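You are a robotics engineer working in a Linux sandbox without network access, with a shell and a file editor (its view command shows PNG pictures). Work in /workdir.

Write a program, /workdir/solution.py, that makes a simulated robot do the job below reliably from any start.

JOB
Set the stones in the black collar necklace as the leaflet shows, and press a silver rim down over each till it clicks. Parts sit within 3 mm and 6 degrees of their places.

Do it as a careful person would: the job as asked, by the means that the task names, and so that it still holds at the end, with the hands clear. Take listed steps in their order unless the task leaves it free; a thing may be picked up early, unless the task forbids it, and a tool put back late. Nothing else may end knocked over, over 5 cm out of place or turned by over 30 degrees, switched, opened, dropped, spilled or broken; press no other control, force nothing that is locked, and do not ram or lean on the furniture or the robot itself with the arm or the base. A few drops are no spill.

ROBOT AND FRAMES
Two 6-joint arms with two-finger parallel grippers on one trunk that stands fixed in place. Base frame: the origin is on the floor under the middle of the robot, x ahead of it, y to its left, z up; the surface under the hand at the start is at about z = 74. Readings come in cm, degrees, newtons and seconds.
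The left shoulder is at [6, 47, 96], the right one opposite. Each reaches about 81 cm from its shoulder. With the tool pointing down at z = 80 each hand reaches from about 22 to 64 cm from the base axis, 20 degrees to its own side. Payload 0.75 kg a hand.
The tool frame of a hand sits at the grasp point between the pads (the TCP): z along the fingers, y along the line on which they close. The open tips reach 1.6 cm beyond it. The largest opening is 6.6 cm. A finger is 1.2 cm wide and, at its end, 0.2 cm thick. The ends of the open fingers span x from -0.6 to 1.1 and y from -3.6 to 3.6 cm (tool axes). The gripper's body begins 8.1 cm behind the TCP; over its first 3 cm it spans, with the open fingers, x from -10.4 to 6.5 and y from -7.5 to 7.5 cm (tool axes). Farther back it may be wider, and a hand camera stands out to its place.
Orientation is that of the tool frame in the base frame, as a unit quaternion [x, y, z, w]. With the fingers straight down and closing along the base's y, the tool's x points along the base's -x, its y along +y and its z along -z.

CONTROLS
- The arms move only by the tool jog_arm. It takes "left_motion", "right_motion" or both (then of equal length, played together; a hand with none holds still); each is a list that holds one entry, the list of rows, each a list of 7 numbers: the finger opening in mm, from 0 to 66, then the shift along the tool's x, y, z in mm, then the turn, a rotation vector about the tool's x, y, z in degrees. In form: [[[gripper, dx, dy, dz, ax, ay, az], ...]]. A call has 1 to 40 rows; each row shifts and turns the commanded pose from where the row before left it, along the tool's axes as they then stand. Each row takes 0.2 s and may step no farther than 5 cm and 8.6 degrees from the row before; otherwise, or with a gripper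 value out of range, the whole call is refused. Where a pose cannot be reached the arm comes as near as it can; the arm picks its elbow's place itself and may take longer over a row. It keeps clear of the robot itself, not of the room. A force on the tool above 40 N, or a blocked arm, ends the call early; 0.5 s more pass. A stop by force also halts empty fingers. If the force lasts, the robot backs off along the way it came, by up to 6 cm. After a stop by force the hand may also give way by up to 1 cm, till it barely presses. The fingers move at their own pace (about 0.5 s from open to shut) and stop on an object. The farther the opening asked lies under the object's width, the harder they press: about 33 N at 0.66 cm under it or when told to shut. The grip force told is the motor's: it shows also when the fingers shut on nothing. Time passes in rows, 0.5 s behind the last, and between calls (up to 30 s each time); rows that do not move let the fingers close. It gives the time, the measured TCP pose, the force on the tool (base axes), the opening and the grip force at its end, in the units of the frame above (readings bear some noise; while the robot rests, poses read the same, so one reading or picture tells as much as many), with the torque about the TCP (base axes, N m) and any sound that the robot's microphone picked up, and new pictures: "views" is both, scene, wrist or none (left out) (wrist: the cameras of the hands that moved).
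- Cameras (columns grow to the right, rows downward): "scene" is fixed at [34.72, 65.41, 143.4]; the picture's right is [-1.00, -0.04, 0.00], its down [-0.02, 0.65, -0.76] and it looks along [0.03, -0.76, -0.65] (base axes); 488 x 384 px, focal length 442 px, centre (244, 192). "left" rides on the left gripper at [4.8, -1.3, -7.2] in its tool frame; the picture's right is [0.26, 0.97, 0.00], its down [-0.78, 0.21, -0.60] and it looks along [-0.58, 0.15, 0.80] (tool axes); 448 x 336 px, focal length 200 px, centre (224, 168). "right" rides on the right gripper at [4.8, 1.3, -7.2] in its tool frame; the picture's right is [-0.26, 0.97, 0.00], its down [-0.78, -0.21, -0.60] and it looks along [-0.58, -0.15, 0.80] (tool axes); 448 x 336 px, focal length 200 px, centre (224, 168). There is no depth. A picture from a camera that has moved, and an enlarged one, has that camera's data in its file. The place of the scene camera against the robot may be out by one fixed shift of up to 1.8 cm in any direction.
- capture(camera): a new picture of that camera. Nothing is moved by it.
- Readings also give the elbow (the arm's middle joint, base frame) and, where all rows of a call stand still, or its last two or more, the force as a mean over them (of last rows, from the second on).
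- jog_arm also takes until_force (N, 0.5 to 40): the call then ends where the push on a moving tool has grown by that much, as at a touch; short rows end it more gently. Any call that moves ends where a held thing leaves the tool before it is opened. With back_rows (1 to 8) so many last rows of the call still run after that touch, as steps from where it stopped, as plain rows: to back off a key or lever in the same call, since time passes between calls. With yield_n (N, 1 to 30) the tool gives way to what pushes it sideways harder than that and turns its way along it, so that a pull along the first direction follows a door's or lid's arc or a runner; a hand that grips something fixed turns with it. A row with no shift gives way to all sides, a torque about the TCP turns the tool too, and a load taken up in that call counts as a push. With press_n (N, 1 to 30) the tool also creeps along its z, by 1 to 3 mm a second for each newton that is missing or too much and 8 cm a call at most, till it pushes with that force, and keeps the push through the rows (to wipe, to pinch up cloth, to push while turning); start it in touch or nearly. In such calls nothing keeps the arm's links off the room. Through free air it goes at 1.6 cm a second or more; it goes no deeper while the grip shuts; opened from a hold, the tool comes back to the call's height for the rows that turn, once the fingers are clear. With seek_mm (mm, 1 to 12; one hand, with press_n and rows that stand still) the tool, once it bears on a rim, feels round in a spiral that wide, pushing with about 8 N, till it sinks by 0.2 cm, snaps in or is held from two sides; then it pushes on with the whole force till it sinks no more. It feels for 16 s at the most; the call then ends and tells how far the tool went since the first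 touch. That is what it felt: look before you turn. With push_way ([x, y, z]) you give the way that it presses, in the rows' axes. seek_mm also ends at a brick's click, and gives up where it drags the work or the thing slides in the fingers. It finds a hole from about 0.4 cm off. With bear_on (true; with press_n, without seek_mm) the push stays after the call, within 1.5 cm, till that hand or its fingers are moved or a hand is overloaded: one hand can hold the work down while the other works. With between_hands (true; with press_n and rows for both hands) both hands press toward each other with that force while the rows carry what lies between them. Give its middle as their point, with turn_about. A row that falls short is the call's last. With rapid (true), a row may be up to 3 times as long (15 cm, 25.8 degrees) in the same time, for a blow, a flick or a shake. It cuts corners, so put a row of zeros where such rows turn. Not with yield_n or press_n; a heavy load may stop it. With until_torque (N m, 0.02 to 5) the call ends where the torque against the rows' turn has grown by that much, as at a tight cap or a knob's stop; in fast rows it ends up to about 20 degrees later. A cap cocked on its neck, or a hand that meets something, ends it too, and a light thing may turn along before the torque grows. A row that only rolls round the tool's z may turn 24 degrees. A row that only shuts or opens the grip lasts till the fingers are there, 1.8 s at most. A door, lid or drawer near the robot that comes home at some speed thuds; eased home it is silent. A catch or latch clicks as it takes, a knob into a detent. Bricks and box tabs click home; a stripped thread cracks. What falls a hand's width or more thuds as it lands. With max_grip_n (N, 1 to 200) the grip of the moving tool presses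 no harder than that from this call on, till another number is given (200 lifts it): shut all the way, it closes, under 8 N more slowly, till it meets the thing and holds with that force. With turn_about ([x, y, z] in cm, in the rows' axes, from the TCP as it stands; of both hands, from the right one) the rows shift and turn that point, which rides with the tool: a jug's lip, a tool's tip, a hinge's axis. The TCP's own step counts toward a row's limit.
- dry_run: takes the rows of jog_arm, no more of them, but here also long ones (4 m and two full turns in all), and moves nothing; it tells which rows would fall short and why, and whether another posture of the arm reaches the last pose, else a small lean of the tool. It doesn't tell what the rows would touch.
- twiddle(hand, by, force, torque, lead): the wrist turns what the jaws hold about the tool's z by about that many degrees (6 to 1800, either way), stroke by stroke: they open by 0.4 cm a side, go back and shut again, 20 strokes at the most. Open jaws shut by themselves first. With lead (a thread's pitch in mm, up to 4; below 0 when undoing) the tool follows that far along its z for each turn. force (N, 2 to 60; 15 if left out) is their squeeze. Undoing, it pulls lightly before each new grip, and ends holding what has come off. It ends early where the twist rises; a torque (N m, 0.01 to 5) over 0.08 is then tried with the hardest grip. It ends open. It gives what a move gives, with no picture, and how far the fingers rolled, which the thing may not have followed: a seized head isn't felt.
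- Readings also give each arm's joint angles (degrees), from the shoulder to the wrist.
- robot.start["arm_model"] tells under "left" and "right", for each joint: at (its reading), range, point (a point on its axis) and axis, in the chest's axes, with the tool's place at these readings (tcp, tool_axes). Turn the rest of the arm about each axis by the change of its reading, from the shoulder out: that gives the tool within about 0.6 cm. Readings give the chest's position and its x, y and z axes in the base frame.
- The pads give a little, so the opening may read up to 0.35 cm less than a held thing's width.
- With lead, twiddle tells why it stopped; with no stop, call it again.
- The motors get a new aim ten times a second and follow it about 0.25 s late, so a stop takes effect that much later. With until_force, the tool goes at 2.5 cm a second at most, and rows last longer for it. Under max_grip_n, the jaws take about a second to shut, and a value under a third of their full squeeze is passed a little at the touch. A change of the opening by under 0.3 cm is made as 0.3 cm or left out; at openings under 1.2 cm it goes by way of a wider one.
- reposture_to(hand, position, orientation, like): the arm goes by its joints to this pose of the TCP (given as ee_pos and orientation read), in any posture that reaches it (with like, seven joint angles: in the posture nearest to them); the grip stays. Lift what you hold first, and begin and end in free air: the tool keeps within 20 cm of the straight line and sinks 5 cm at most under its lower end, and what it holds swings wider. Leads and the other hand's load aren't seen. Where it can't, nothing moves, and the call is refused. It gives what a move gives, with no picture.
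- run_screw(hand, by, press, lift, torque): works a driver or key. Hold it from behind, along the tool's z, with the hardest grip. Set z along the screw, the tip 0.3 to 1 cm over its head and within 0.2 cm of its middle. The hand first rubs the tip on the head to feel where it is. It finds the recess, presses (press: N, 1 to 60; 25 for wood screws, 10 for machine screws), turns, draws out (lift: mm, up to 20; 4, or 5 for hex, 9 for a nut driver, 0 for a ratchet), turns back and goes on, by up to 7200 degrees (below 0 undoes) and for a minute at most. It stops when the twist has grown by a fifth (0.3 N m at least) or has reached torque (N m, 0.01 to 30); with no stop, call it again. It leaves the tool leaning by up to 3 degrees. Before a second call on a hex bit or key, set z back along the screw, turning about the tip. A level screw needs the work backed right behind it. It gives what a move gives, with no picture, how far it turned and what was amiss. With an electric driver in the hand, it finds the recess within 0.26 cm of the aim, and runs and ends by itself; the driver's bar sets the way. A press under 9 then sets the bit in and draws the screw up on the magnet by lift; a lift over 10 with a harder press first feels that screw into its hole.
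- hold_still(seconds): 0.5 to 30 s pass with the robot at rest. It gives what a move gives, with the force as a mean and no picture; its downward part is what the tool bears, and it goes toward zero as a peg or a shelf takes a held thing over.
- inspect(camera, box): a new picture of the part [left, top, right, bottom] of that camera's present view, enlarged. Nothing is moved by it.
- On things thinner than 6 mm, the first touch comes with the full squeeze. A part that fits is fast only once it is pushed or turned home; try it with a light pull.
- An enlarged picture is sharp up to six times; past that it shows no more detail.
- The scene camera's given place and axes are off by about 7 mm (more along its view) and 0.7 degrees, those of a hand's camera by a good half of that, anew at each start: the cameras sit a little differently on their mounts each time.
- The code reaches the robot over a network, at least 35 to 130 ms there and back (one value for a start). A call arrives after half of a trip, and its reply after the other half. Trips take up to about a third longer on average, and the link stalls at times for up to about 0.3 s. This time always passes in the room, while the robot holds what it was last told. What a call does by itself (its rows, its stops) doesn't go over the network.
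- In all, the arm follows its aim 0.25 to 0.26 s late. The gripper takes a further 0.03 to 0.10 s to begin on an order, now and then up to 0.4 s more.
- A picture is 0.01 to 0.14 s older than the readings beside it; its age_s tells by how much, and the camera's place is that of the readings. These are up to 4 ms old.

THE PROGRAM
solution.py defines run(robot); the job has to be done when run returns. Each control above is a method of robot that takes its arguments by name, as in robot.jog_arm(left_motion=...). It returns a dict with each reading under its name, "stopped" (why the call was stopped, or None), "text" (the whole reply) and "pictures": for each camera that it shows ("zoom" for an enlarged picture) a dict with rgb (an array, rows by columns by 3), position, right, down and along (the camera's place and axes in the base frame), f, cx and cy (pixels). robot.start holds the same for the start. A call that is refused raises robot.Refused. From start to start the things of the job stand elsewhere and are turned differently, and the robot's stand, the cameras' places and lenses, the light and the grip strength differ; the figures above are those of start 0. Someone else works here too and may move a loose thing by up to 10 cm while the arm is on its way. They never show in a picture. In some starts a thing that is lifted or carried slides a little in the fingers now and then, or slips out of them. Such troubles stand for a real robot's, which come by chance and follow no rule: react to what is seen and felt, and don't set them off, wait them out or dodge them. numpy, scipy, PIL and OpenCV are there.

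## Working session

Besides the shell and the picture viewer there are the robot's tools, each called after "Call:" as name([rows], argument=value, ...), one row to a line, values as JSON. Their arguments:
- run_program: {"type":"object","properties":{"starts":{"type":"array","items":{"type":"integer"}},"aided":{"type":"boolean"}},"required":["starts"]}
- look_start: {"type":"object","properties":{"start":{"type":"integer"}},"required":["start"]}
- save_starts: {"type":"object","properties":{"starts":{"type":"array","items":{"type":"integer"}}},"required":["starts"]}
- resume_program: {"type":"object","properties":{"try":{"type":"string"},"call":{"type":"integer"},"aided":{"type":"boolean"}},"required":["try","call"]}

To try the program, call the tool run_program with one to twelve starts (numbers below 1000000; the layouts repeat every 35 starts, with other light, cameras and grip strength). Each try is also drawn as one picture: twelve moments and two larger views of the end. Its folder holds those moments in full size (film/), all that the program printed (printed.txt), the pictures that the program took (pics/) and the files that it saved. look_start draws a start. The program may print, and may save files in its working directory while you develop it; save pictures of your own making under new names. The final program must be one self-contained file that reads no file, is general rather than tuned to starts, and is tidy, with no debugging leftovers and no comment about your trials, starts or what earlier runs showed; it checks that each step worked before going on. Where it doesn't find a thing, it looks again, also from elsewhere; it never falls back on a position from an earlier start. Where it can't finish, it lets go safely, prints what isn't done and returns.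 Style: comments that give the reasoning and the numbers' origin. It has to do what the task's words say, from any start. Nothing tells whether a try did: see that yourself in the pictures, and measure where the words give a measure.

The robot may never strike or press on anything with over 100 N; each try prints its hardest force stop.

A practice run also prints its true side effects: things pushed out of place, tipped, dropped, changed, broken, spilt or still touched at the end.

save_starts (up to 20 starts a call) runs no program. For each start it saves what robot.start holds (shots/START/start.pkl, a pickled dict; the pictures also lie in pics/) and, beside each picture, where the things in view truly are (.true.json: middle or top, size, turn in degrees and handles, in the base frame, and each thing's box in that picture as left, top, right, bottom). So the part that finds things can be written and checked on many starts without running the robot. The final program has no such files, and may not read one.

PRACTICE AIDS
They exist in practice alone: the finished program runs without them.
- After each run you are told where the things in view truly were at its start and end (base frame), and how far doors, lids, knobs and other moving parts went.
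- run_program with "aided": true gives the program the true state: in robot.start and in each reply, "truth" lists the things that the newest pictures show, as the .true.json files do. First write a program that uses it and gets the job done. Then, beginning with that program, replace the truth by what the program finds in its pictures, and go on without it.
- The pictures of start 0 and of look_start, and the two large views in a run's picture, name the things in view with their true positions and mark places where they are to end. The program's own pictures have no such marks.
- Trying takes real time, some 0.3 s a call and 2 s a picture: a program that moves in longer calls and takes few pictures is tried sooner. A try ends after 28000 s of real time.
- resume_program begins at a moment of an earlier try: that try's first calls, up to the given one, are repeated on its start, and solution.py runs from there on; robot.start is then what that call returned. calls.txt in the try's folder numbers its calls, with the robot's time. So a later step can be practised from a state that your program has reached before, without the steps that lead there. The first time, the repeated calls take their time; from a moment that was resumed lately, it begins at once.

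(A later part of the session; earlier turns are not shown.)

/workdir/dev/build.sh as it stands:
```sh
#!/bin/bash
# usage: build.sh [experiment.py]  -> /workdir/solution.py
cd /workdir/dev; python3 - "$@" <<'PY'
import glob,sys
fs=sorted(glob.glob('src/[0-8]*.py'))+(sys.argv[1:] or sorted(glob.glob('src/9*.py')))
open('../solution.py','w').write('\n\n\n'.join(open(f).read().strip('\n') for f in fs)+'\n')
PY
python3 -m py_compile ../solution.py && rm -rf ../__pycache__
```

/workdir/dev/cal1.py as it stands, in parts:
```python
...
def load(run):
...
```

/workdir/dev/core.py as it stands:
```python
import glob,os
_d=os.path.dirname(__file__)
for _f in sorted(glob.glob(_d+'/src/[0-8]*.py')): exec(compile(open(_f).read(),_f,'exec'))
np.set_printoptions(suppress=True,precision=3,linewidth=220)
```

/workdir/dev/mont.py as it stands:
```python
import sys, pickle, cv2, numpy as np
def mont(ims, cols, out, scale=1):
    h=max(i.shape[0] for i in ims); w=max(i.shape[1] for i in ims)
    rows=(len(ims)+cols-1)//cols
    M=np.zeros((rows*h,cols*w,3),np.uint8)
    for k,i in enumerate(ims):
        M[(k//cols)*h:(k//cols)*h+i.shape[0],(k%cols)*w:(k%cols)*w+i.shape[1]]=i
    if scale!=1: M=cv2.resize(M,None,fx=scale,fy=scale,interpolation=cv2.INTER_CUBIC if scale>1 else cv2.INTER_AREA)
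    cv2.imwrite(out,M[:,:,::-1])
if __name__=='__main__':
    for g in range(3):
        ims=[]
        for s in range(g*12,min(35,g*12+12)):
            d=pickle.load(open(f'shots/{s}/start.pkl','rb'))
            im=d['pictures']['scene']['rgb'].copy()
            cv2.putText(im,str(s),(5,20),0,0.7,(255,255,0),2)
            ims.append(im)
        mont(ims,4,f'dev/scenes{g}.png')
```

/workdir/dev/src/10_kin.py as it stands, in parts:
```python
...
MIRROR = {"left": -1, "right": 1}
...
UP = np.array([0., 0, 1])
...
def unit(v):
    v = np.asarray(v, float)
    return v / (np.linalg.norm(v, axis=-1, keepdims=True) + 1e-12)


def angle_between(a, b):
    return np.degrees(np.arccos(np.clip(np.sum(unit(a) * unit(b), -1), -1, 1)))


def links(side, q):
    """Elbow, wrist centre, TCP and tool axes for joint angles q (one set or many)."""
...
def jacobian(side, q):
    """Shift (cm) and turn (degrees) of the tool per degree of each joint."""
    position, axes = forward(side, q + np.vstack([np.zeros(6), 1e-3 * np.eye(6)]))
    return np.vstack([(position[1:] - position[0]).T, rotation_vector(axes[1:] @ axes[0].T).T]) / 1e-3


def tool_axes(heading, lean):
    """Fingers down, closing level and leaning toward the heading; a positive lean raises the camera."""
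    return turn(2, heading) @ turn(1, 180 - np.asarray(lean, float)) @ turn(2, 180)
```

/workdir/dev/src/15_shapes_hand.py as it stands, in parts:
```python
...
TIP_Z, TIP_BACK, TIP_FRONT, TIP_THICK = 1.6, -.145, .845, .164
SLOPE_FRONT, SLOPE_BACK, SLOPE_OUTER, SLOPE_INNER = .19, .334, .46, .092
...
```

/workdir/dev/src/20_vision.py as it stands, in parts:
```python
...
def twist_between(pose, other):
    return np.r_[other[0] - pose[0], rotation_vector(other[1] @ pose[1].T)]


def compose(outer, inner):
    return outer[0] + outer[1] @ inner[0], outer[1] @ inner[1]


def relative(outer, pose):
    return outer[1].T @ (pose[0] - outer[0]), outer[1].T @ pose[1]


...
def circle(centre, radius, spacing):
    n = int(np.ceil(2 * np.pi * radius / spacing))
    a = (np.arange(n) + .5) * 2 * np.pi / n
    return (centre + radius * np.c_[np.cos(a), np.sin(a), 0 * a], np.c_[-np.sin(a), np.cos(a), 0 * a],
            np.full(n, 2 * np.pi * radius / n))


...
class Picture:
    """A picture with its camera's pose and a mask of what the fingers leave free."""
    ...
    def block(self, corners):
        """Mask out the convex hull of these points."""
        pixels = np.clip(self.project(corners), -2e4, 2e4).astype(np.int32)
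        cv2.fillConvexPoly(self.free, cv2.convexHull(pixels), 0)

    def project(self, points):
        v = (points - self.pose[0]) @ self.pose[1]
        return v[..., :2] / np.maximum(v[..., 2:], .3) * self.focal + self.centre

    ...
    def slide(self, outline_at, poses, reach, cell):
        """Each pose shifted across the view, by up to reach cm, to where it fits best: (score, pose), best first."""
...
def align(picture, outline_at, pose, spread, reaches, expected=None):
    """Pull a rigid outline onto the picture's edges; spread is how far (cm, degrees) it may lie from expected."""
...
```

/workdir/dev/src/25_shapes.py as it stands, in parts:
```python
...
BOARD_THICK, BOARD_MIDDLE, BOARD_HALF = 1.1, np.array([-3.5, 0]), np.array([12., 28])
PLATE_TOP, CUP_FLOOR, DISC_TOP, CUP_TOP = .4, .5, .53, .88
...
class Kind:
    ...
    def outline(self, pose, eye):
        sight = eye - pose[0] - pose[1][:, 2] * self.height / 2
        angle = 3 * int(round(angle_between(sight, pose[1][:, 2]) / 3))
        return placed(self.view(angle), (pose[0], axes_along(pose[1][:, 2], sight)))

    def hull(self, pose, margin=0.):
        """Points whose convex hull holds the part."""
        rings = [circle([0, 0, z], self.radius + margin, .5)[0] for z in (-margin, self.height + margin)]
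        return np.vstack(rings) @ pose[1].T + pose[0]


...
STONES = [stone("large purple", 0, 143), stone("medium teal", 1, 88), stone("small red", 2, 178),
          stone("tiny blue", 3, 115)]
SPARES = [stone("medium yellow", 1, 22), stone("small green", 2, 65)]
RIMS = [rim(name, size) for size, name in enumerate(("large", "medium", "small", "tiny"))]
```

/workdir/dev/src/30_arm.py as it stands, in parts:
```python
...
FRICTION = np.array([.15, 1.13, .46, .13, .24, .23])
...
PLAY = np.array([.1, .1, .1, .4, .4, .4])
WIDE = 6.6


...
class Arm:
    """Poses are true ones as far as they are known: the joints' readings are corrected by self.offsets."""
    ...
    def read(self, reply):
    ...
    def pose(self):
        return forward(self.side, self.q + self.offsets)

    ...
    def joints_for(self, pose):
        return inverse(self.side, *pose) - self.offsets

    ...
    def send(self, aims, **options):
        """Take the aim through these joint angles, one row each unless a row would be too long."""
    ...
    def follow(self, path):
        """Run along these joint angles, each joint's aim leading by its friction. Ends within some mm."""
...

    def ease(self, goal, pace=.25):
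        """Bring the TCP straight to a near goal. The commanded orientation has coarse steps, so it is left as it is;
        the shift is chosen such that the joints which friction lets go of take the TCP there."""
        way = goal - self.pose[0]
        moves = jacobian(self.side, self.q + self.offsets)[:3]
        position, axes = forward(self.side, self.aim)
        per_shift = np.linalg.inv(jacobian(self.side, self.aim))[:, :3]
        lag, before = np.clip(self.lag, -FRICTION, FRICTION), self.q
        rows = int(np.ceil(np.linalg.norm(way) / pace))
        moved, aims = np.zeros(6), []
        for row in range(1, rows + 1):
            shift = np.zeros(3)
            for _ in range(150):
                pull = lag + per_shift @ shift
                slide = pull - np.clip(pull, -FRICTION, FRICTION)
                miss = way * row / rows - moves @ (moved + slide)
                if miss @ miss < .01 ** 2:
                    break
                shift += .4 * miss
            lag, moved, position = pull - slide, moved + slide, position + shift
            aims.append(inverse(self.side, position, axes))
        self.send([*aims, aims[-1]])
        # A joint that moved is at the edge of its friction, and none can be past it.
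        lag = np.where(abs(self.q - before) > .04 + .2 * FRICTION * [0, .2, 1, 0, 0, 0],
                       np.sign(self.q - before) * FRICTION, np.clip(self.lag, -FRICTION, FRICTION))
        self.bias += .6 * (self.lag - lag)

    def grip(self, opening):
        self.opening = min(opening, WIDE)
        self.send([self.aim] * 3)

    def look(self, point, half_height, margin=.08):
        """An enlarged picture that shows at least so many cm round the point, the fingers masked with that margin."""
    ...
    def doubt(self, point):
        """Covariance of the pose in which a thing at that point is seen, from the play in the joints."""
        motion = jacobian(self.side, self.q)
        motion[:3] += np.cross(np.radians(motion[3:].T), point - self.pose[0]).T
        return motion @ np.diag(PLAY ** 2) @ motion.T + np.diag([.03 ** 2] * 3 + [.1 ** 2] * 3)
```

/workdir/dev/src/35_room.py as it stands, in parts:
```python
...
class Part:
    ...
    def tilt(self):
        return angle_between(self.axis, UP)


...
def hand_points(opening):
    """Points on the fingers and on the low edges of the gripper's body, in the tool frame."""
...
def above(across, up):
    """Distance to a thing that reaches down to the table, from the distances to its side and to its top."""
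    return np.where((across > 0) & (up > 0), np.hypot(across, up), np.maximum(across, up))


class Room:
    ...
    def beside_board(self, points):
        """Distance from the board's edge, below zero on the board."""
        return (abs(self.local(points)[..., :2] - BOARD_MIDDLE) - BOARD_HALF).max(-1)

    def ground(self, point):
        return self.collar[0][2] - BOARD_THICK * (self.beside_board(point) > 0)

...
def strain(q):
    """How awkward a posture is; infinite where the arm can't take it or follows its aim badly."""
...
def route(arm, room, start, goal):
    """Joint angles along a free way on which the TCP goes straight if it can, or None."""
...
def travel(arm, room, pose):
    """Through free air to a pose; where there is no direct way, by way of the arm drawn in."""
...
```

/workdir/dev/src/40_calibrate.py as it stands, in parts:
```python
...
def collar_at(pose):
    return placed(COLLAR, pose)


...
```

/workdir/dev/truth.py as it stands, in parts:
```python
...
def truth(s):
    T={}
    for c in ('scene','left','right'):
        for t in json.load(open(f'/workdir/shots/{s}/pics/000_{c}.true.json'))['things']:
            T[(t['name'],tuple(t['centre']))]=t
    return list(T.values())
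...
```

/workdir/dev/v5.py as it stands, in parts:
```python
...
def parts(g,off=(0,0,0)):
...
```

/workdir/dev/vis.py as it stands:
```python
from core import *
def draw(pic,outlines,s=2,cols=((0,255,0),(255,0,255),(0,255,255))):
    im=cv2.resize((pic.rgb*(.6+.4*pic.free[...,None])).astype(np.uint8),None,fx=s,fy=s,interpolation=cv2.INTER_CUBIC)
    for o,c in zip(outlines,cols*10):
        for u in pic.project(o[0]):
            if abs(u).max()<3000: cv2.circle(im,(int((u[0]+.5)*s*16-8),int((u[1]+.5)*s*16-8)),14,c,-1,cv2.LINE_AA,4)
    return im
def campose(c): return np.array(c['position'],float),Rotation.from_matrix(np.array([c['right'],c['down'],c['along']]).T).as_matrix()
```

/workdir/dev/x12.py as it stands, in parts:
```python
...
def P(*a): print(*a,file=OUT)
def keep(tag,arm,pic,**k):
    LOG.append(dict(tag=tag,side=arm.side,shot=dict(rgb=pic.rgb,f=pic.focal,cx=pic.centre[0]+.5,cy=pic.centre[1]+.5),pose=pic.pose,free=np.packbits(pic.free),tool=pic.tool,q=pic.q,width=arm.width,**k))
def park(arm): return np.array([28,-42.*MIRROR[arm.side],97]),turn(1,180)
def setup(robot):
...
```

```bash
cd /workdir
cat runs/016_start12/out.txt; for s in 1 21 31 0 24; do grep -c "no " runs/016_start$s/out.txt; grep -B1 "cpu" runs/016_start$s/out.txt | sed -n '11,12p;23,24p'; done
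cd dev; cat >> vis.py <<'EOF'

def unpack(e):
    p=Picture(e['shot'],e['pose']); p.free=np.unpackbits(e['free']).reshape(p.free.shape); p.tool=e['tool']; p.q=e['q']; return p
EOF
cat > v8.py <<'EOF'
from vis import *; import pickle,sys; from mont import mont; from truth import truth
s=int(sys.argv[1]); L=pickle.load(open(f'../runs/016_start{s}/log.pkl','rb')); ims=[]
for e in L:
    if e['tag']=='tile' and e['side']=='right':
        p=unpack(e); im=draw(p,[],1.5)
        for t in truth(s):
            u=p.project(np.array(t['centre']))*1.5; cv2.circle(im,(int(u[0]),int(u[1])),2,(0,255,0),-1)
        ims.append(im)
mont(ims,3,'m.png')
EOF
python3 v8.py 12
```

```text
mount True [ 0.67  0.04 -0.43  0.11 -0.04 -0.24]
mount True [-0.41 -0.31 -0.03 -0.24  0.07  0.23]
left 42 [ 29.  23.  64.  21.  71. 134.] 105/110 [ 2.35  1.15 -1.34  2.84 -1.77 -0.11]
    [ 0.   -0.34 -0.21  2.87  0.18  1.07] [57.12 -1.08 75.06] cpu 1.3
left 34 [  59.   17.   99.  -44.   35. -118.] 94/110 [-0.44 -0.72  0.6  -1.48 -0.22 -1.33]
    [ 0.01 -0.12 -0.38  3.75  0.82 -1.27] [56.34 -1.53 75.1 ] cpu 0.1
left 26 [  54.   46.   49.  -21.   67. -132.] 99/104 [ 0.02  0.15  0.03 -0.06  0.03 -0.13]
    [ 0.01 -0.2  -0.23  3.69  0.79 -1.12] [56.34 -1.4  75.08] cpu 0.1
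left 20 [  31.   42.   87.   78.   32. -106.] 77/98 [-0.17  0.14  0.04  0.26 -0.68  0.35]
    [-0.01  0.07 -0.61  3.6   1.02 -0.29] [56.42 -1.26 75.03] cpu 0.1
left 20 [ 40.  42.  72.  18.  33. -34.] 72/82 [-0.26 -0.06 -0.05 -0.05  0.19 -0.24]
    [-0.02  0.03 -0.54  3.61  0.98 -0.34] [56.35 -1.26 75.01] cpu 0.1
left 17 [ 55.  49.  65. -47.  40.  71.] 83/92 [-0.12 -0.08  0.02 -0.12 -0.09  0.09]
    [-0.02 -0.09 -0.38  3.68  0.98 -0.47] [56.25 -1.26 75.04] cpu 0.2
right 42 [ 28.  23.  63.  21.  73. 134.] 98/105 [ 1.3   2.26  0.39  0.89 -1.31  1.71]
    [-0.68 -0.3   0.01 -0.45  1.67  0.83] [56.96 -0.5  75.03] cpu 0.2
right 34 [  58.   15.  101.  -40.   33. -120.] 93/110 [ 0.21 -0.22 -0.12 -0.15  0.03 -0.11]
    [-0.53 -0.3   0.   -0.53  1.52  0.9 ] [57.03 -0.43 75.  ] cpu 0.2
right 26 [  52.   44.   52.  -16.   65. -137.] 96/102 [ 0.02 -0.01  0.13 -0.03 -0.23  0.05]
    [-0.58 -0.21 -0.03 -0.46  1.46  0.84] [57.06 -0.42 74.98] cpu 0.2
right 20 [ 31.  40.  85.  65.  32. -93.] 78/96 [ 0.32 -0.26  0.28 -0.38 -0.58 -0.6 ]
    [-0.42 -0.05 -0.39 -0.5   1.83  1.02] [57.03 -0.33 75.09] cpu 0.2
right 20 [ 43.  41.  69.   5.  38. -10.] 80/87 [ 0.17 -0.12  0.08 -0.32 -0.16 -0.13]
    [-0.38  0.   -0.46 -0.43  1.83  1.02] [57.05 -0.28 75.11] cpu 0.2
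right 17 [ 39.  45.  71.  18.  36. 147.] 66/71 [-0.14 -0.08  0.06  0.24  0.05  0.01]
    [-0.36  0.02 -0.48 -0.48  1.82  1.07] [57.04 -0.29 75.12] cpu 0.2
t 77.5
t 137.8
0
left 17 [ 54.  59.  47. -23.  37.  30.] 83/94 [ 0.01  0.12  0.14  0.06 -0.21 -0.09]
    [ 0.08 -0.86  0.81  1.84 -1.21  0.34] [ 56.96 -10.68  75.15] cpu 0.2
right 17 [ 52.  38.  92. -69.  39. 104.] 82/99 [-0.08 -0.1   0.1   0.54  0.25  0.17]
    [-0.34  0.35 -0.9  -0.12 -0.2   0.01] [57.87 -9.95 75.05] cpu 0.2
0
left 17 [ 53.  47.  69. -43.  36.  73.] 84/95 [ 0.1   0.21  0.24 -0.04 -0.24  0.05]
    [ 0.12  0.09 -0.17 -2.17  2.19 -1.48] [56.93  0.33 75.04] cpu 0.2
right 17 [ 51.  49.  62. -29.  47.  61.] 79/90 [-0.14  0.01  0.02  0.16  0.16  0.06]
    [ 1.67  0.18 -0.4  -3.44 -0.9  -2.01] [57.21  0.52 75.  ] cpu 0.2
0
left 17 [ 63.  50.  64. -51.  56.  85.] 85/97 [-0.06  0.33  0.16 -0.17 -0.31  0.14]
    [ 0.19 -0.16 -0.21  4.19 -1.9   1.92] [51.67 -1.85 74.98] cpu 0.1
right 17 [ 64.  57.  52. -48.  66.  93.] 72/92 [-0.02 -0.17 -0.01 -0.16  0.3  -0.03]
    [-1.77 -0.63  0.18  2.89  0.54 -2.08] [52.83 -0.4  75.2 ] cpu 0.2
0
left 17 [ 52.  58.  48. -18.  37.  20.] 86/101 [ 0.16  0.02 -0.03 -0.15 -0.   -0.21]
    [-0.13  0.22 -0.36 -0.53 -2.03  7.04] [58.27 -9.65 74.68] cpu 0.2
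right 17 [ 49.  38.  93. -64.  38. 109.] 73/101 [ 0.05 -0.17  0.14  0.    0.16 -0.1 ]
    [ 2.    0.6  -0.74 -6.77 -0.25 -3.51] [ 57.58 -10.22  74.88] cpu 0.2
0
left 17 [ 41.  48.  62.  10.  47. 156.] 65/72 [-0.09 -0.12  0.1  -0.19 -0.03 -0.  ]
    [-0.01  0.07 -0.22  0.53  0.77 -0.15] [56.99 -0.33 74.97] cpu 0.1
right 17 [ 41.  49.  60.   8.  49. 152.] 69/76 [-0.12 -0.06  0.07  0.05 -0.28 -0.15]
    [-1.07 -0.23 -0.1   2.64 -0.21  2.68] [57.42  0.21 75.02] cpu 0.2
```

View /workdir/dev/m.png

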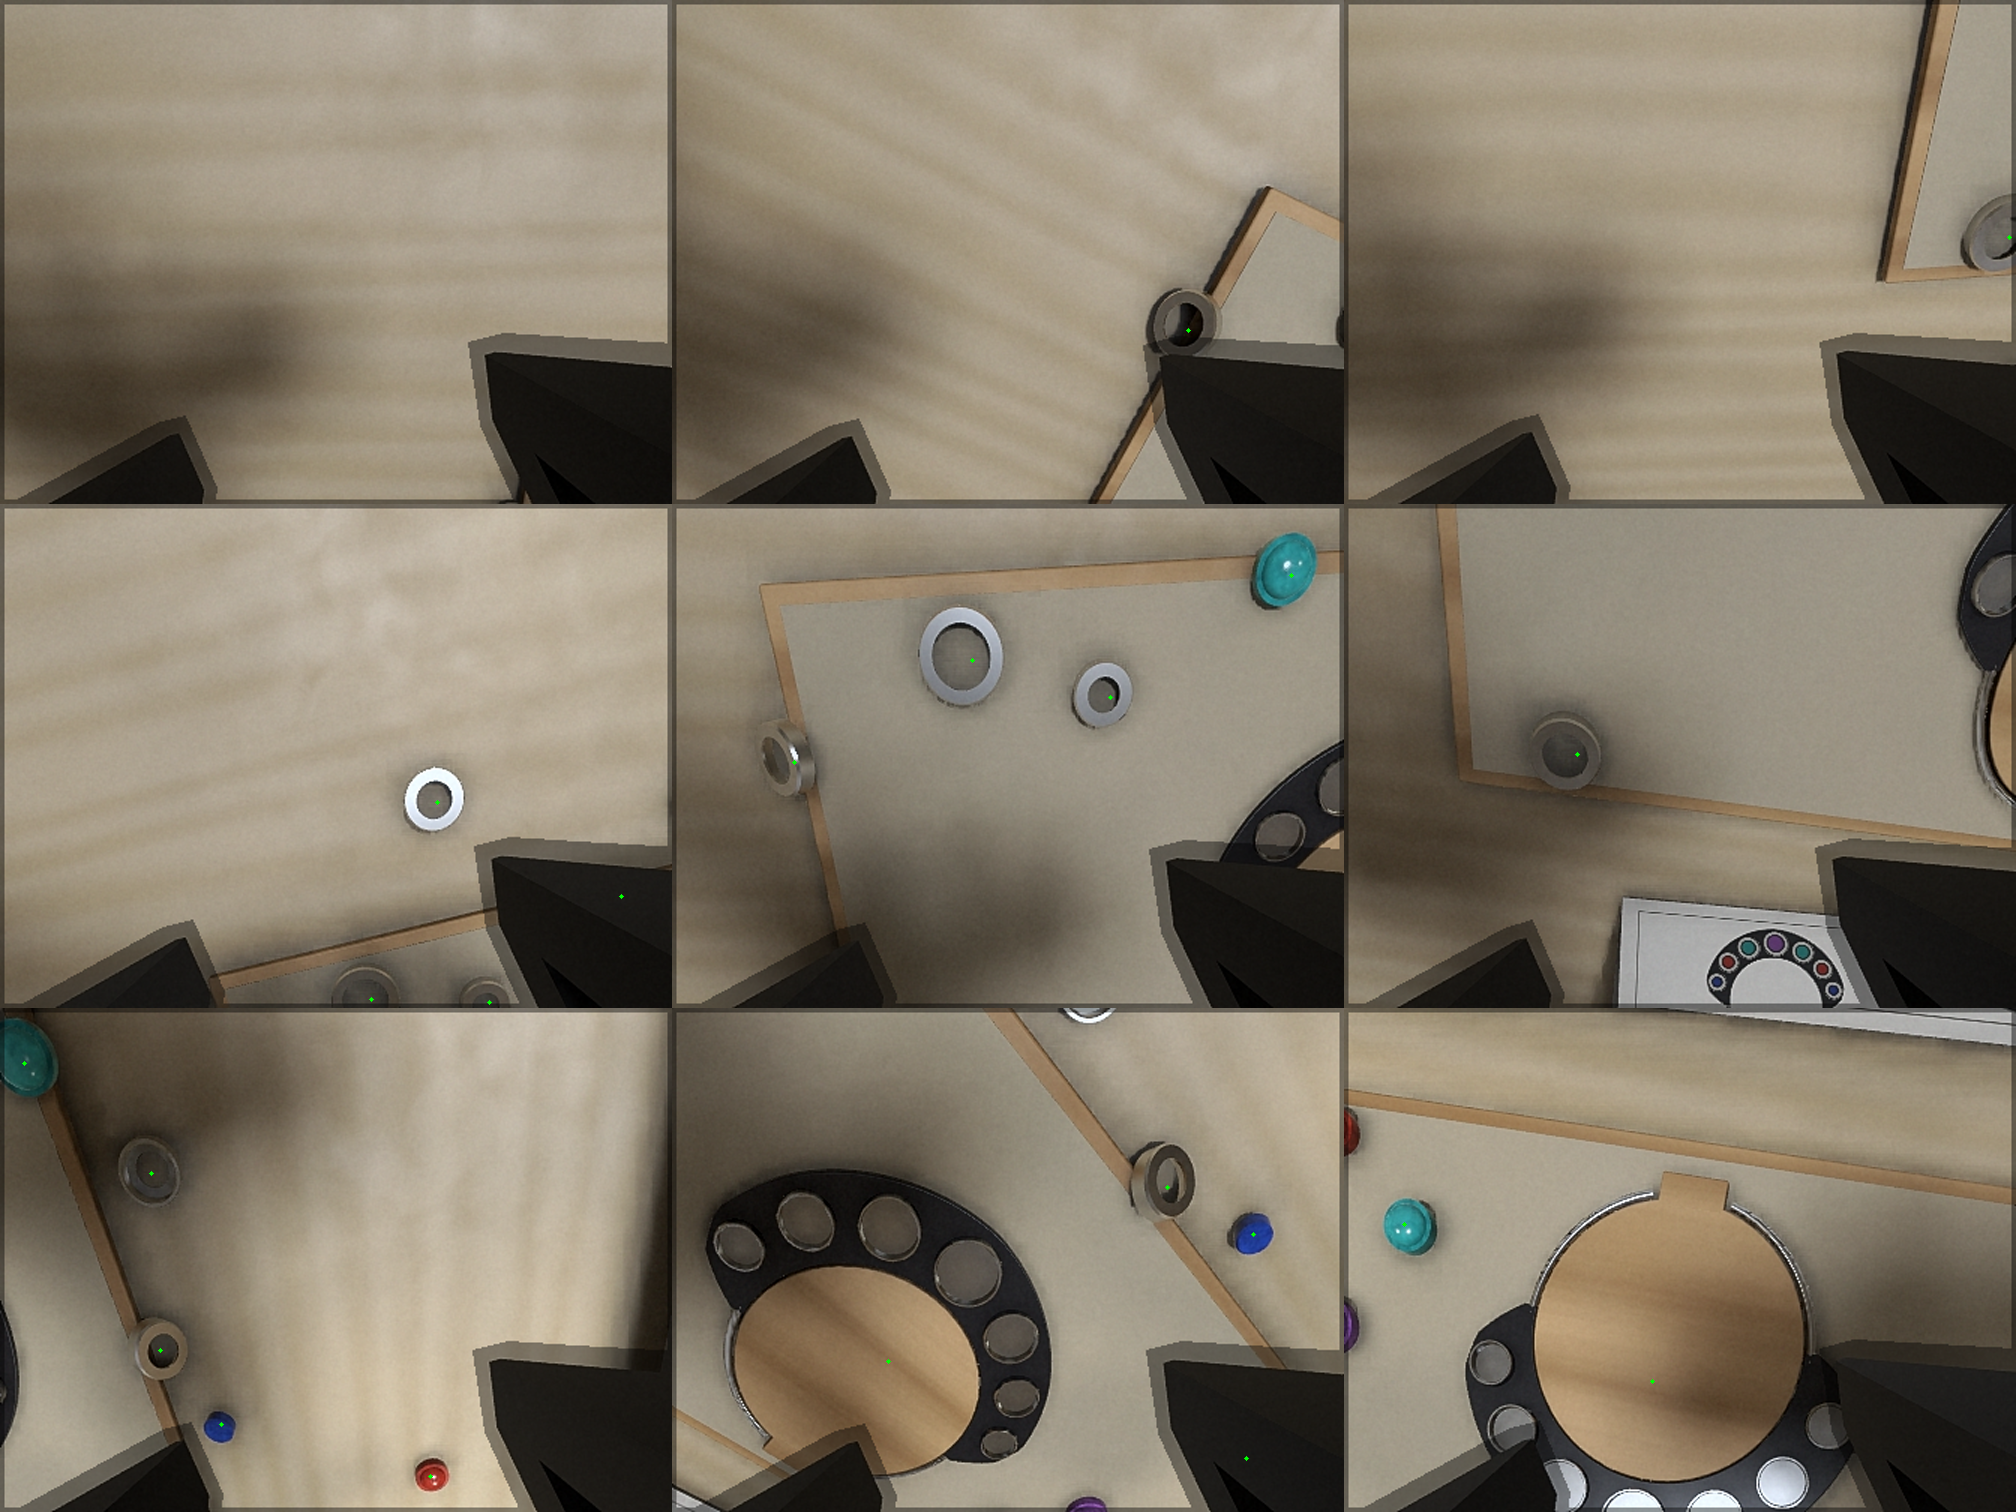

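```bash
cd /workdir/dev && python3 - <<'EOF'
s=open('src/30_arm.py').read()
s=s.replace("def ease(self, goal, pace=.25):","def ease(self, goal, touching=False, pace=.25):")
s=s.replace("lag, before = np.clip(self.lag, -FRICTION, FRICTION), self.q","lag, before = self.lag, self.q")
s=s.replace("rows = int(np.ceil(np.linalg.norm(way) / pace))","rows = int(np.linalg.norm(way) / pace) + 1")
s=s.replace('''        # A joint that moved is at''','''        if touching:
            return
        # A joint that moved is at''')
s=s.replace('''    def grip(self, opening):''','''    def push(self, base, newtons):
        """Lead the aim from base so far that the soft joints press the fingertips straight down with that force."""
        motion = jacobian(self.side, self.q + self.offsets)
        lever = motion[2] + np.cross(np.radians(motion[3:].T), self.pose[1][:, 2] * TIP_Z)[:, 2]
        torques = -newtons * np.degrees(lever) / 100
        aim = base + np.degrees(torques / STIFFNESS)
        self.send([*np.linspace(self.aim, aim, 4)[1:], aim, aim])

    def grip(self, opening):''')
s=s.replace("WIDE = 6.6\n","STIFFNESS = np.array([43, 265, 227, 10.4, 37, 10.4])  # N m per radian, from the force told against the lag\nWIDE = 6.6\n")
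open('src/30_arm.py','w').write(s)
EOF
cat > src/60_plan.py <<'EOF'
# ---------------------------------------------------------------- choosing a grasp
GRIP_HEIGHT = .5    # on the part's axis: within its straight wall and about at its centre of mass
TIP_GAP = .25       # the fingertips stay this far over the part's base, so that it can enter its cup
HEADINGS = np.arange(0, 360, 7.5)


def grip_point(part_pose):
    return part_pose[0] + GRIP_HEIGHT * part_pose[1][:, 2]


def rest_height(kind, tilt):
    """Height of the grip point over level ground that the part touches with this tilt."""
    radius, height = kind.profile.T
    return (radius * abs(np.sin(np.radians(tilt))) + (GRIP_HEIGHT - height) * np.cos(np.radians(tilt))).max()


def pad_point(leans, depths):
    """Where the grip point goes in the tool frame: as far inside the pads as it can while, at each lean, the
    fingertips reach no more than the depth below it."""
    x, back = (grid.ravel() for grid in np.meshgrid(np.arange(-.2, .9, .02), np.arange(0, .7, .02)))
    inside = np.min([back, x - TIP_BACK + SLOPE_BACK * back, TIP_FRONT + SLOPE_FRONT * back - x], 0)
    merit = np.minimum(inside, .45) - .05 * (abs(x - .35) + back)
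    for lean, depth in zip(np.radians(leans), depths):
        below = back * np.cos(lean) + np.maximum((x - TIP_BACK) * np.sin(lean), (x - TIP_FRONT) * np.sin(lean))
        merit -= 10 * np.maximum(below - depth, 0)
    best = merit.argmax()
    return np.array([x[best], 0, TIP_Z - back[best]])


def flop(arm, q):
    """Near 1 where the hand's weight doesn't hold the wrist to one side of its play, so that it may swing unseen."""
    _, wrist, tcp, axes = links(arm.side, q)
    elbow = links(arm.side, q)[0]
    moment = np.cross(tcp + axes @ [-2, 0, -10] - wrist, UP)
    forearm = unit(wrist - elbow)
    about = np.stack([forearm, unit(np.cross(forearm, axes[..., 2]))])
    return np.exp(-((about * moment).sum(-1) / .8) ** 2).sum(0)


def stance_cost(arm, room, point, axes, pad, opening, without, ground):
    """What speaks against holding a grip point there with each of these tool axes; infinite where it can't be."""
    position = point - axes @ pad
    q = arm.joints_for((position, axes))
    cost = strain(q) + strain(arm.joints_for((position + HOVER * UP, axes))) * 0
    good = np.flatnonzero(np.isfinite(cost))
    cost = np.where(np.isfinite(cost), cost, np.inf)
    if len(good):
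        local = hand_points(opening)
        points = position[good, None] + local @ np.swapaxes(axes[good], 1, 2)
        gaps = room.gaps(points, without)
        board = above(room.beside_board(points), points[..., 2] - room.collar[0][2])
        body = local[:, 2] < -8
        floor = np.minimum(board, points[..., 2] - room.collar[0][2] + BOARD_THICK)
        fingers = np.minimum(gaps, board if ground < room.collar[0][2] - .5 else np.inf)[:, ~body].min(1)
        hand = np.minimum(gaps, floor)[:, body].min(1)
        cost[good] += np.where((fingers > -.05) & (hand > .15), 0, np.inf) + flop(arm, q[good]) * .7 \
            + 6 * np.exp(-np.maximum(fingers, -.05) / .15) + 5 * np.exp(-np.maximum(hand, 0) / .5)
    return cost


HOVER = 3.5


@dataclass
class Plan:
    cost: float
    arm: Arm
    pick_axes: np.ndarray
    pad: np.ndarray
    opening: float
    place_axes: np.ndarray
    place_point: np.ndarray = None


def seat(part, cup):
    return CUP_FLOOR if part.kind.hue else PLATE_TOP


def plan_direct(arms, room, part, cup):
    """The best way to take a part that lies flat to its cup in one go, or None."""
    plans, kind = [], part.kind
    target = cup.pose(room.collar, seat(part, cup) + GRIP_HEIGHT)[0]
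    for arm in arms:
        for lean in range(-36, 39, 3):
            axes = tool_axes(HEADINGS, lean)
            pad = pad_point([lean], [GRIP_HEIGHT - TIP_GAP])
            place = stance_cost(arm, room, target, axes, pad, 2 * kind.radius + .3, (part, cup, cup.stone), np.inf)
            if not np.isfinite(place).any():
                continue
            for spare in (1.2, .6):
                pick = stance_cost(arm, room, grip_point(part.pose), axes, pad, 2 * kind.radius + spare, (part,),
                                   room.ground(part.middle))
                cost = pick.min() + place.min() + ((lean - 22) / 30) ** 2 + (1.2 - spare) * 2
                if np.isfinite(cost):
                    plans.append(Plan(cost, arm, axes[pick.argmin()], pad, 2 * kind.radius + spare, axes[place.argmin()]))
    return min(plans, key=lambda plan: plan.cost, default=None)
EOF
cat > src/50_find.py <<'EOF'
# ---------------------------------------------------------------- finding the parts
def refit(picture, kind, pose, reach, spread):
    """The part's pose in a close picture, when it lies within reach (cm) of this one."""
    def outline_at(at):
        return kind.outline(at, picture.pose[0])

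    scale, sight = picture.scale(pose[0]), unit(pose[0] - picture.pose[0])
    guesses = [(pose[0] + depth * spread[2] * sight, pose[1]) for depth in (-1, 0, 1)]
    guess = picture.slide(outline_at, guesses, reach, max(2, int(.05 * scale)))[0][1]
    return align(picture, outline_at, guess, spread, np.maximum(np.array([.12, .09, .06, .045, .03, .03]) * scale, 1.5))


def track_collar(arm, room, picture):
    """The collar as this picture shows it to this arm, the parts on it masked."""
    for part in room.parts:
        if part.cup:
            picture.block(part.kind.hull(part.pose, .05))
    scale = picture.scale(room.collar[0])
    guess = picture.slide(collar_at, [room.collar], 1, 2)[0][1]
    return align(picture, collar_at, guess, 2 * arm.doubt(room.collar[0]) + np.diag([.1, .1, .1, .1, .1, .3]) ** 2,
                 (.2 * scale, .12 * scale, 3, 2, 2), room.collar)
EOF
cat > x13.py <<'EOF'
exec_marker=None
def snap(pic,outs,name):
    im=np.ascontiguousarray((pic.rgb*(.6+.4*pic.free[...,None])).astype(np.uint8))
    for o in outs:
        for u in pic.project(o[0]):
            if 0<=u[0]<447 and 0<=u[1]<335: im[int(u[1]+.5),int(u[0]+.5)]=(0,255,0)
    N[0]+=1; cv2.putText(im,'%d %s'%(N[0],name),(3,14),0,.5,(255,255,0),1); cv2.imwrite('s%03d.png'%N[0],im[:,:,::-1])
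N=[0]
def tr(a,p):
    T=[t for t in a.reply.get('truth',[]) if t['name'].startswith(p.kind.name.split()[0]) and t['name'].endswith(p.kind.name.split()[-1])]
    return [(t['centre'],t['tilt']) for t in T if np.linalg.norm(np.array(t['centre'])-a.pose[0])<8]
def st(a): r=a.reply; h=a.side; return 'F %s w %.2f gf %.0f %s'%(np.array(r.get(h+'_mean force',r[h+'_wrist_force'])),a.width,r[h+'_grasp_force'],[(k,v) for k,v in r.items() if 'sound' in k or 'click' in k or 'heard' in k or (k not in('text','truth') and 'click' in str(v))])
def down(a,room,pose):
    a.follow(route(a,room,a.q,a.joints_for(pose)))
def do(arms,room,part,cup):
    t=time.process_time(); pl=plan_direct(arms,room,part,cup); k=part.kind
    if pl is None: P(k.name,'no plan'); return False
    a=pl.arm; P('##',k.name,cup.angle,a.side,'cost %.1f'%pl.cost,'lean %.0f'%angle_between(pl.pick_axes[:,2],-UP),pl.pad,'cpu %.1f'%(time.process_time()-t))
    for o in arms:
        if o is not a and abs(o.pose[0][1])<35: travel(o,room,park(o))
    at=lambda R,h=0:(grip_point(part.pose)-R@pl.pad+h*UP,R)
    a.opening=pl.opening; travel(a,room,at(pl.pick_axes,4))
    for h in (1.3,.5):
        pic=a.look(part.middle,3); f=refit(pic,k,part.pose,1.2,[.4,.4,.4,1,1,1]); snap(pic,[k.outline(f.pose,pic.pose[0])],'pick'); keep('pick',a,pic,fit=f.pose,kind=k.name)
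        P(' fit %.1f/%.1f'%(f.matched,f.length),f.pose[0]-part.pose[0],'z %.2f'%f.pose[0][2]); part.pose=(f.pose[0],np.eye(3))
        if h>1: down(a,room,at(pl.pick_axes,h))
    for h in (.5,0): a.ease(at(a.pose[1],h)[0])
    P(' err',at(a.pose[1])[0]-a.pose[0],st(a)); a.grip(2*k.radius-.8); P(' shut',st(a),tr(a,part)); held=relative(a.pose,part.pose); held[0][1]=0
    a.ease(a.pose[0]+.6*UP); down(a,room,(a.pose[0]+3*UP,a.pose[1]))
    def inhand(pic,held):
        f=refit(pic,k,compose(pic.tool,held),.5,[.15,.15,.15,4,4,4]); h=relative(pic.tool,f.pose); P(' held %.1f/%.1f'%(f.matched,f.length),twist_between(held,h)); return h,f
    pic=a.look(compose(a.pose,held)[0],2.5); held,f=inhand(pic,held); snap(pic,[k.outline(f.pose,pic.pose[0])],'held'); keep('held',a,pic,fit=f.pose,kind=k.name); P(st(a))
    collar=room.collar; goal=lambda R,h:(cup.pose(collar,seat(part,cup)+h)[0]-R@held[0],R)
    travel(a,room,goal(pl.place_axes,3.5)); top=.9 if k.hue else 1.7
    for h in (top,top-.3):
        pic=a.look(cup.pose(collar,1)[0],6); held,f=inhand(pic,held); keep('place',a,pic,fit=f.pose,kind=k.name); pic.block(k.hull(f.pose,.05)); fc=track_collar(a,room,pic); snap(pic,[k.outline(f.pose,pic.pose[0]),collar_at(fc.pose)],'place')
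        P(' collar %.0f/%.0f'%(fc.matched,fc.length),cup.pose(fc.pose,1)[0]-cup.pose(collar,1)[0],tr(a,part)); collar=fc.pose
        if h==top: down(a,room,goal(pl.place_axes,h))
    for i in range(4):
        a.ease(goal(a.pose[1],top-.3)[0]); e=a.pose[0]-goal(a.pose[1],0)[0]; P(' hover',e)
        if np.hypot(*e[:2])<.06: break
    for h in ((.2,-.1,-.3) if k.hue else (.9,.5,.1,-.2)):
        z0=a.pose[0][2]; g=goal(a.pose[1],h)[0]; a.ease(g,touching=h<.3); P(' down',h,a.pose[0]-goal(a.pose[1],0)[0],a.lag,st(a),tr(a,part))
    if not k.hue:
        base=a.aim
        for F in (4,8,12,16,20,24,28):
            a.push(base,F); P(' push',F,a.pose[0]-goal(a.pose[1],0)[0],st(a),tr(a,part))
            if 'click' in a.reply['text']: P(a.reply['text'][-400:]); break
        pic=a.look(cup.pose(collar,1)[0],3); snap(pic,[],'pressed'); a.push(base,0); P(' unpush',a.pose[0]-goal(a.pose[1],0)[0],st(a))
    a.ease(a.pose[0],touching=True); a.grip(2*k.radius+.4); P(' open',a.pose[0]-goal(a.pose[1],0)[0],st(a),tr(a,part))
    pic=a.look(cup.pose(collar,1)[0],3); snap(pic,[],'open')
    a.ease(a.pose[0]+.9*UP); P(' up',a.pose[0]-goal(a.pose[1],0)[0]); down(a,room,(a.pose[0]+3*UP,a.pose[1]))
    part.cup=cup; part.pose=cup.pose(room.collar,seat(part,cup))
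    if k.hue: cup.stone=part
    pic=a.look(cup.pose(collar,1)[0],4); snap(pic,[k.outline(part.pose,pic.pose[0])],'after'); keep('after',a,pic,fit=part.pose,kind=k.name); P(' after',tr(a,part),'t',a.reply['time'])
    return True
def run(robot):
    arms,room=setup(robot); K={k.name.replace(' rim',' silver rim'):k for k in STONES+RIMS+SPARES}
    for t in robot.start['truth']:
        if t['name'] in K: k=K[t['name']]; p=Part(k,(np.array(t['centre'])-k.height/2*UP,np.eye(3))); p.flat=t['tilt']<3; room.parts.append(p)
    try:
      n=0
      for k in STONES[:3]+RIMS[:3]:
        for cup in room.cups:
            if cup.size==k.size and (cup.stone is None)==bool(k.hue):
                for p in room.parts:
                    if p.kind is k and p.flat and not p.cup and do(arms,room,p,cup): break
    finally: pickle.dump(LOG,open('log.pkl','wb'))
    for a in arms: travel(a,room,park(a))
EOF
sed '/^def run/,$d' x12.py > xsetup.py; ./build.sh xsetup.py x13.py; cat > t2.py <<'EOF'
from core import *; import pickle,time; from truth import truth
class R: start=pickle.load(open('../shots/0/start.pkl','rb'))
arms=[Arm(R,h) for h in MIRROR]
for bx in (48.5,53.5,58.5):
  for by in (0,-5,-10):
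    room=Room((np.array([bx+3.5,by,75.1]),np.eye(3))); out=[]
    for k in STONES+RIMS:
        for cup in room.cups:
            if cup.size!=k.size: continue
            p=Part(k,(np.array([32,0,74.]),np.eye(3))); t=time.time(); pl=plan_direct(arms,room,p,cup)
            out.append('--' if pl is None else '%s%.0f(%.1f)'%(pl.arm.side[0],np.degrees(np.arctan2(pl.pick_axes[2,0],-pl.pick_axes[2,2])),pl.cost))
            p.pose=cup.pose(room.collar,seat(p,cup)); p.cup=cup; room.parts.append(p)
            if k.hue: cup.stone=p
    print(bx,by,*out,'%.2f'%(time.time()-t))
EOF
python3 t2.py 2>&1 | grep -v Warn
```

```text
  cost = strain(q) + strain(arm.joints_for((position + HOVER * UP, axes))) * 0
48.5 0 l27(1.8) l27(1.8) r27(1.8) r27(1.9) l27(1.9) r27(1.8) l27(1.8) l27(3.1) l27(3.0) r27(3.0) r27(3.2) l27(3.2) r27(3.1) l27(3.1) 0.85
48.5 -5 l30(1.8) r30(1.9) l27(1.8) r27(1.9) r27(1.8) r24(2.0) l27(1.8) l30(3.1) r30(3.2) l27(3.0) r27(3.2) r27(3.0) r0(3.2) l27(3.0) 0.70
48.5 -10 r27(1.8) r27(1.8) l30(1.9) r27(1.8) l30(1.8) r27(1.8) r27(1.8) r27(3.1) r27(3.0) l30(3.2) r27(3.0) r27(3.1) r27(3.1) r27(3.0) 0.74
53.5 0 l27(1.8) r27(1.8) l27(1.8) r27(1.8) l27(1.8) r27(1.8) l27(1.8) l27(3.0) r27(3.0) l27(3.0) r27(3.1) l27(3.1) r27(3.0) l27(3.0) 0.47
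53.5 -5 r27(1.8) r27(1.8) r27(1.7) r27(1.8) l30(1.8) r27(1.8) l30(1.9) r27(3.1) r27(3.1) r27(3.0) r24(3.3) r33(3.2) r27(3.1) l33(3.2) 0.35
53.5 -10 r27(1.9) r0(2.0) r27(1.8) r27(2.0) r27(1.8) r27(1.9) r33(1.9) r27(3.2) r0(3.2) r27(3.1) r0(3.2) r27(3.0) r27(3.1) r33(3.2) 0.35
58.5 0 l33(2.0) r30(1.8) l30(1.8) r30(1.8) l30(1.8) r33(1.9) l33(1.9) l33(3.3) r33(3.3) l33(3.3) r36(3.8) l36(3.8) r33(3.2) l33(3.2) 0.27
58.5 -5 r27(1.8) r27(1.8) r33(2.0) r27(1.8) l36(2.4) r27(1.7) l36(2.9) r27(3.0) r27(3.0) r33(3.2) r27(3.1) r36(4.6) r27(3.0) l36(5.3) 0.08
58.5 -10 r27(1.8) r27(1.8) r27(1.7) r27(1.8) r33(2.0) r27(1.8) r36(3.2) r27(3.0) r27(3.2) r27(3.0) r27(3.1) r33(3.2) r27(3.0) r36(4.5) 0.06
```

Call:
run_program(starts=[21], aided=true)

```text
start 21: the program crashed; ended at 250 s after 164 calls; force stops 1, the hardest at 40 N; side effects: sc bib is still touched; sc stone is still touched; picture: runs/017_start21/film.png
truly, at the start (base frame, cm): large purple stone middle [63.5, 18.8, 75.8], turned 145.0 degrees; medium teal stone middle [53.2, 18.7, 75.7], turned 63.0 degrees; medium teal stone middle [64.5, 25.2, 75.7], turned 60.0 degrees; small red stone middle [47.6, 29.3, 74.9], turned 5.0 degrees; small red stone middle [43.6, 25.2, 75.7], turned 154.0 degrees; tiny blue stone middle [54.9, 23.4, 75.6], turned 165.0 degrees; tiny blue stone middle [30.0, 18.7, 74.5], turned 131.0 degrees; large silver rim middle [45.6, -36.7, 74.4], turned 78.0 degrees; medium silver rim middle [60.5, -23.6, 75.5], turned -25.0 degrees; medium silver rim middle [62.9, -14.0, 75.5], turned 44.0 degrees; small silver rim middle [36.5, -22.2, 74.4], turned -1.0 degrees; small silver rim middle [42.2, 12.0, 75.5], turned -7.0 degrees; tiny silver rim middle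 [41.9, 0.7, 75.5], turned -34.0 degrees; tiny silver rim middle [31.8, -29.1, 74.4], turned 23.0 degrees; black collar necklace middle [55.2, 0.0, 75.5], turned -90.0 degrees; medium yellow stone middle [46.0, 18.8, 75.7], turned -90.0 degrees
truly, at the end (base frame, cm): large purple stone middle [48.4, -0.2, 76.7], turned 74.0 degrees; medium teal stone middle [50.1, -3.6, 76.1], turned -59.0 degrees; medium teal stone middle [50.1, 3.6, 76.1], turned 37.0 degrees; small red stone middle [47.6, 29.3, 74.9], turned 5.0 degrees; small red stone middle [52.2, -6.2, 76.1], turned -91.0 degrees; tiny blue stone middle [54.9, 23.4, 75.6], turned 165.0 degrees; tiny blue stone middle [30.0, 18.7, 74.5], turned 131.0 degrees; large silver rim middle [52.7, -39.8, 74.4], turned 78.0 degrees; medium silver rim middle [60.5, -23.6, 75.5], turned -25.0 degrees; medium silver rim middle [62.9, -14.0, 75.5], turned 44.0 degrees; small silver rim middle [36.5, -22.2, 74.4], turned -1.0 degrees; small silver rim middle [42.2, 12.0, 75.5], turned -7.0 degrees; tiny silver rim middle [41.9, 0.6, 75.5], turned -34.0 degrees; tiny silver rim middle [31.8, -29.1, 74.4], turned 23.0 degrees; black collar necklace middle [55.3, 0.0, 75.5], turned -90.0 degrees; collar stone board middle [53.5, 0.0, 74.8], turned -90.0 degrees
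solution.py:898: RuntimeWarning: invalid value encountered in multiply
  cost = strain(q) + strain(arm.joints_for((position + HOVER * UP, axes))) * 0
Traceback (most recent call last):
  File "solution.py", line 1050, in run
    if p.kind is k and p.flat and not p.cup and do(arms,room,p,cup): break
                                                ~~^^^^^^^^^^^^^^^^^
  File "solution.py", line 1030, in do
    a.push(base,F); P(' push',F,a.pose[0]-goal(a.pose[1],0)[0],st(a),tr(a,part))
    ~~~~~~^^^^^^^^
  File "solution.py", line 557, in push
    self.send([*np.linspace(self.aim, aim, 4)[1:], aim, aim])
    ~~~~~~~~~^^^^^^^^^^^^^^^^^^^^^^^^^^^^^^^^^^^^^^^^^^^^^^^^
  File "solution.py", line 506, in send
    raise Halted(why)
<run_path>.Halted: stopped in row 3 (right hand): the force on the tool passed its limit at 40 N (the readings are from after the stop); the commanded pose is now the measured one
```

```bash
cd /workdir && sed -n '/^##/,$p' runs/017_start21/out.txt | cut -c1-230 | sed -n '1,17p;65,200p'; cat > dev/sm.py <<'EOF'
import sys,glob,cv2; sys.path.insert(0,'/workdir/dev')
from mont import mont
# usage: sm.py rundir cols scale first last   (montage of the program's own sNNN.png)
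d=sys.argv[1]; a,b=int(sys.argv[4]),int(sys.argv[5])
mont([cv2.imread(f)[:,:,::-1] for f in sorted(glob.glob(d+'/s[0-9]*.png')) if a<=int(f.split('/')[-1][1:4])<=b],int(sys.argv[2]),'/workdir/dev/m.png',float(sys.argv[3]))
EOF
python3 dev/sm.py runs/017_start21 4 1 22 33
```

```text
## large purple stone 0 left cost 1.7 lean 27 [-0.   0.   1.4] cpu 0.3
 fit 16.2/20.1 [-0.4   0.7  -0.08] z 75.07
 fit 16.4/20.4 [-0.03 -0.06  0.  ] z 75.07
 err [0.12 0.07 0.11] F [ 3.1 -3.1  3.4] w 3.81 gf 0 []
 shut F [ 0.84 -0.85  5.44] w 2.46 gf 29 [] [([63.3, 18.5, 75.8], 0)]
 held 11.4/15.3 [ 0.02 -0.01  0.02  2.06  0.35  0.11]
F [10.1 -5.1 -0.2] w 2.46 gf 30 []
 held 11.9/15.2 [ 0.   -0.    0.01  0.23  0.05 -0.14]
 collar 24/26 [-0.29  0.07 -0.03] [([49.3, -0.3, 80.3], 0)]
 held 12.3/14.4 [ 0.01 -0.01 -0.03  0.44 -0.66  0.86]
 collar 25/27 [ 0.   -0.03  0.04] [([49.0, 0.0, 76.9], 1)]
 hover [-0.01 -0.07  0.54]
 hover [ 0.05 -0.1   0.66]
 hover [-0.05 -0.01  0.55]
 down 0.2 [ 0.08 -0.17  0.5 ] [-0.17  1.28  0.66 -0.02 -0.34 -0.38] F [ 0.6 -1.2  8.5] w 2.46 gf 29 [] [([48.9, -0.3, 76.6], 0)]
 down -0.1 [ 0.12 -0.22  0.5 ] [-0.18  1.54  0.7  -0.04 -0.37 -0.37] F [ 3.9 -2.8  9. ] w 2.46 gf 29 [] [([49.0, -0.3, 76.6], 1)]
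 down -0.3 [ 0.21 -0.26  0.5 ] [-0.12  1.69  0.72 -0.21 -0.28 -0.44] F [ 3.5 -3.7 10. ] w 2.46 gf 30 [] [([49.1, -0.4, 76.6], 1)]
 collar 19/24 [-0.07 -0.02 -0.04] [([52.5, -6.4, 80.2], 1)]
 held 8.6/10.2 [ 0.07 -0.01 -0.13  0.19 -0.37  0.17]
 collar 20/23 [-0.03 -0.02  0.07] [([52.1, -6.5, 76.8], 1)]
 hover [0.09 0.12 0.47]
 hover [0.12 0.06 0.81]
 hover [ 0.06 -0.01  0.75]
 hover [ 0.05 -0.04  0.6 ]
 down 0.2 [ 0.13 -0.08  0.48] [-0.16  1.29  0.55  0.37 -0.1  -0.94] F [ 10.  -10.3   8.4] w 1.79 gf 22 [] [([52.2, -6.5, 76.5], 4)]
 down -0.1 [ 0.15 -0.09  0.49] [-0.15  1.57  0.58  0.5  -0.35 -0.83] F [ 3.8 -3.9  9.6] w 1.79 gf 22 [] [([52.2, -6.5, 76.5], 4)]
 down -0.3 [ 0.26 -0.16  0.46] [ 0.15  1.15  1.07  0.6  -0.54 -0.99] F [ 5.9 -3.9  7.2] w 1.78 gf 22 [] [([52.4, -6.5, 76.4], 6)]
 open [ 0.27 -0.14  0.49] F [-14.74  14.37   4.42] w 2.27 gf 0 [] [([52.4, -6.3, 76.1], 0)]
 up [ 0.4  -0.26  2.05]
 after [([52.4, -6.3, 76.1], 0)] t 208.3
## large rim 0 right cost 2.8 lean 27 [-0.   0.   1.4] cpu 0.5
 fit 1.9/40.1 [ 1.15 -0.46  0.33] z 74.28
 fit 3.6/40.8 [ 0.99  0.17 -0.01] z 74.27
 err [-0.01 -0.    0.04] F [-14.   -2.4   4.6] w 4.50 gf 0 []
 shut F [-9.64 -0.93  3.3 ] w 2.59 gf 0 [] [([52.7, -39.8, 74.4], 0)]
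 held 1.2/32.0 [ 0.46 -0.34  0.46  0.52 -0.29 -0.06]
F [-13.2  -1.2   0.5] w 2.59 gf 0 []
 held 9.8/32.1 [ 0.05 -0.04 -0.15  0.13  1.4   0.6 ]
 collar 14/17 [-0.04 -0.06 -0.13] []
 held 11.4/32.6 [-0.21 -0.25 -0.2  -0.2  -1.07 -0.92]
 collar 16/20 [0.02 0.06 0.05] []
 hover [-0.11  0.01  1.43]
 hover [-0.04 -0.01  1.43]
 down 0.9 [0.1  0.11 1.39] [-0.14  1.29 -0.44  0.06 -0.03 -0.17] F [-15.3 -12.9   8. ] w 2.62 gf 0 [] []
 down 0.5 [0.19 0.36 1.34] [-0.16  1.25  0.55 -0.07 -0.2  -0.18] F [ 6.6  5.4 13.7] w 2.66 gf 1 [] []
 down 0.1 [0.21 0.39 1.34] [-0.22  2.14  0.57 -0.14 -0.21 -0.22] F [ 2.9  2.7 18.4] w 2.67 gf 2 [] []
 down -0.2 [0.22 0.44 1.34] [-0.23  2.4   0.67 -0.18 -0.41 -0.26] F [ 1.4  1.  20. ] w 2.67 gf 2 [] []
 push 4 [0.22 0.45 1.35] F [ 5.86  6.67 20.96] w 2.66 gf 2 [] []
 push 8 [0.2  0.43 1.35] F [-2.4   1.29 22.86] w 2.62 gf 0 [] []
 push 12 [-0.2   0.3   0.91] F [ 3.04  6.81 25.18] w 2.62 gf 1 [] []
 push 16 [-0.2   0.28  0.9 ] F [ 7.27 11.8  27.77] w 2.62 gf 1 [] []
 push 20 [-0.42  0.26  0.83] F [ 2.63  9.41 31.5 ] w 2.62 gf 0 [] []
 push 24 [-0.71 -0.28  0.18] F [ 4.93 10.58 34.53] w 2.82 gf 9 [] []
```

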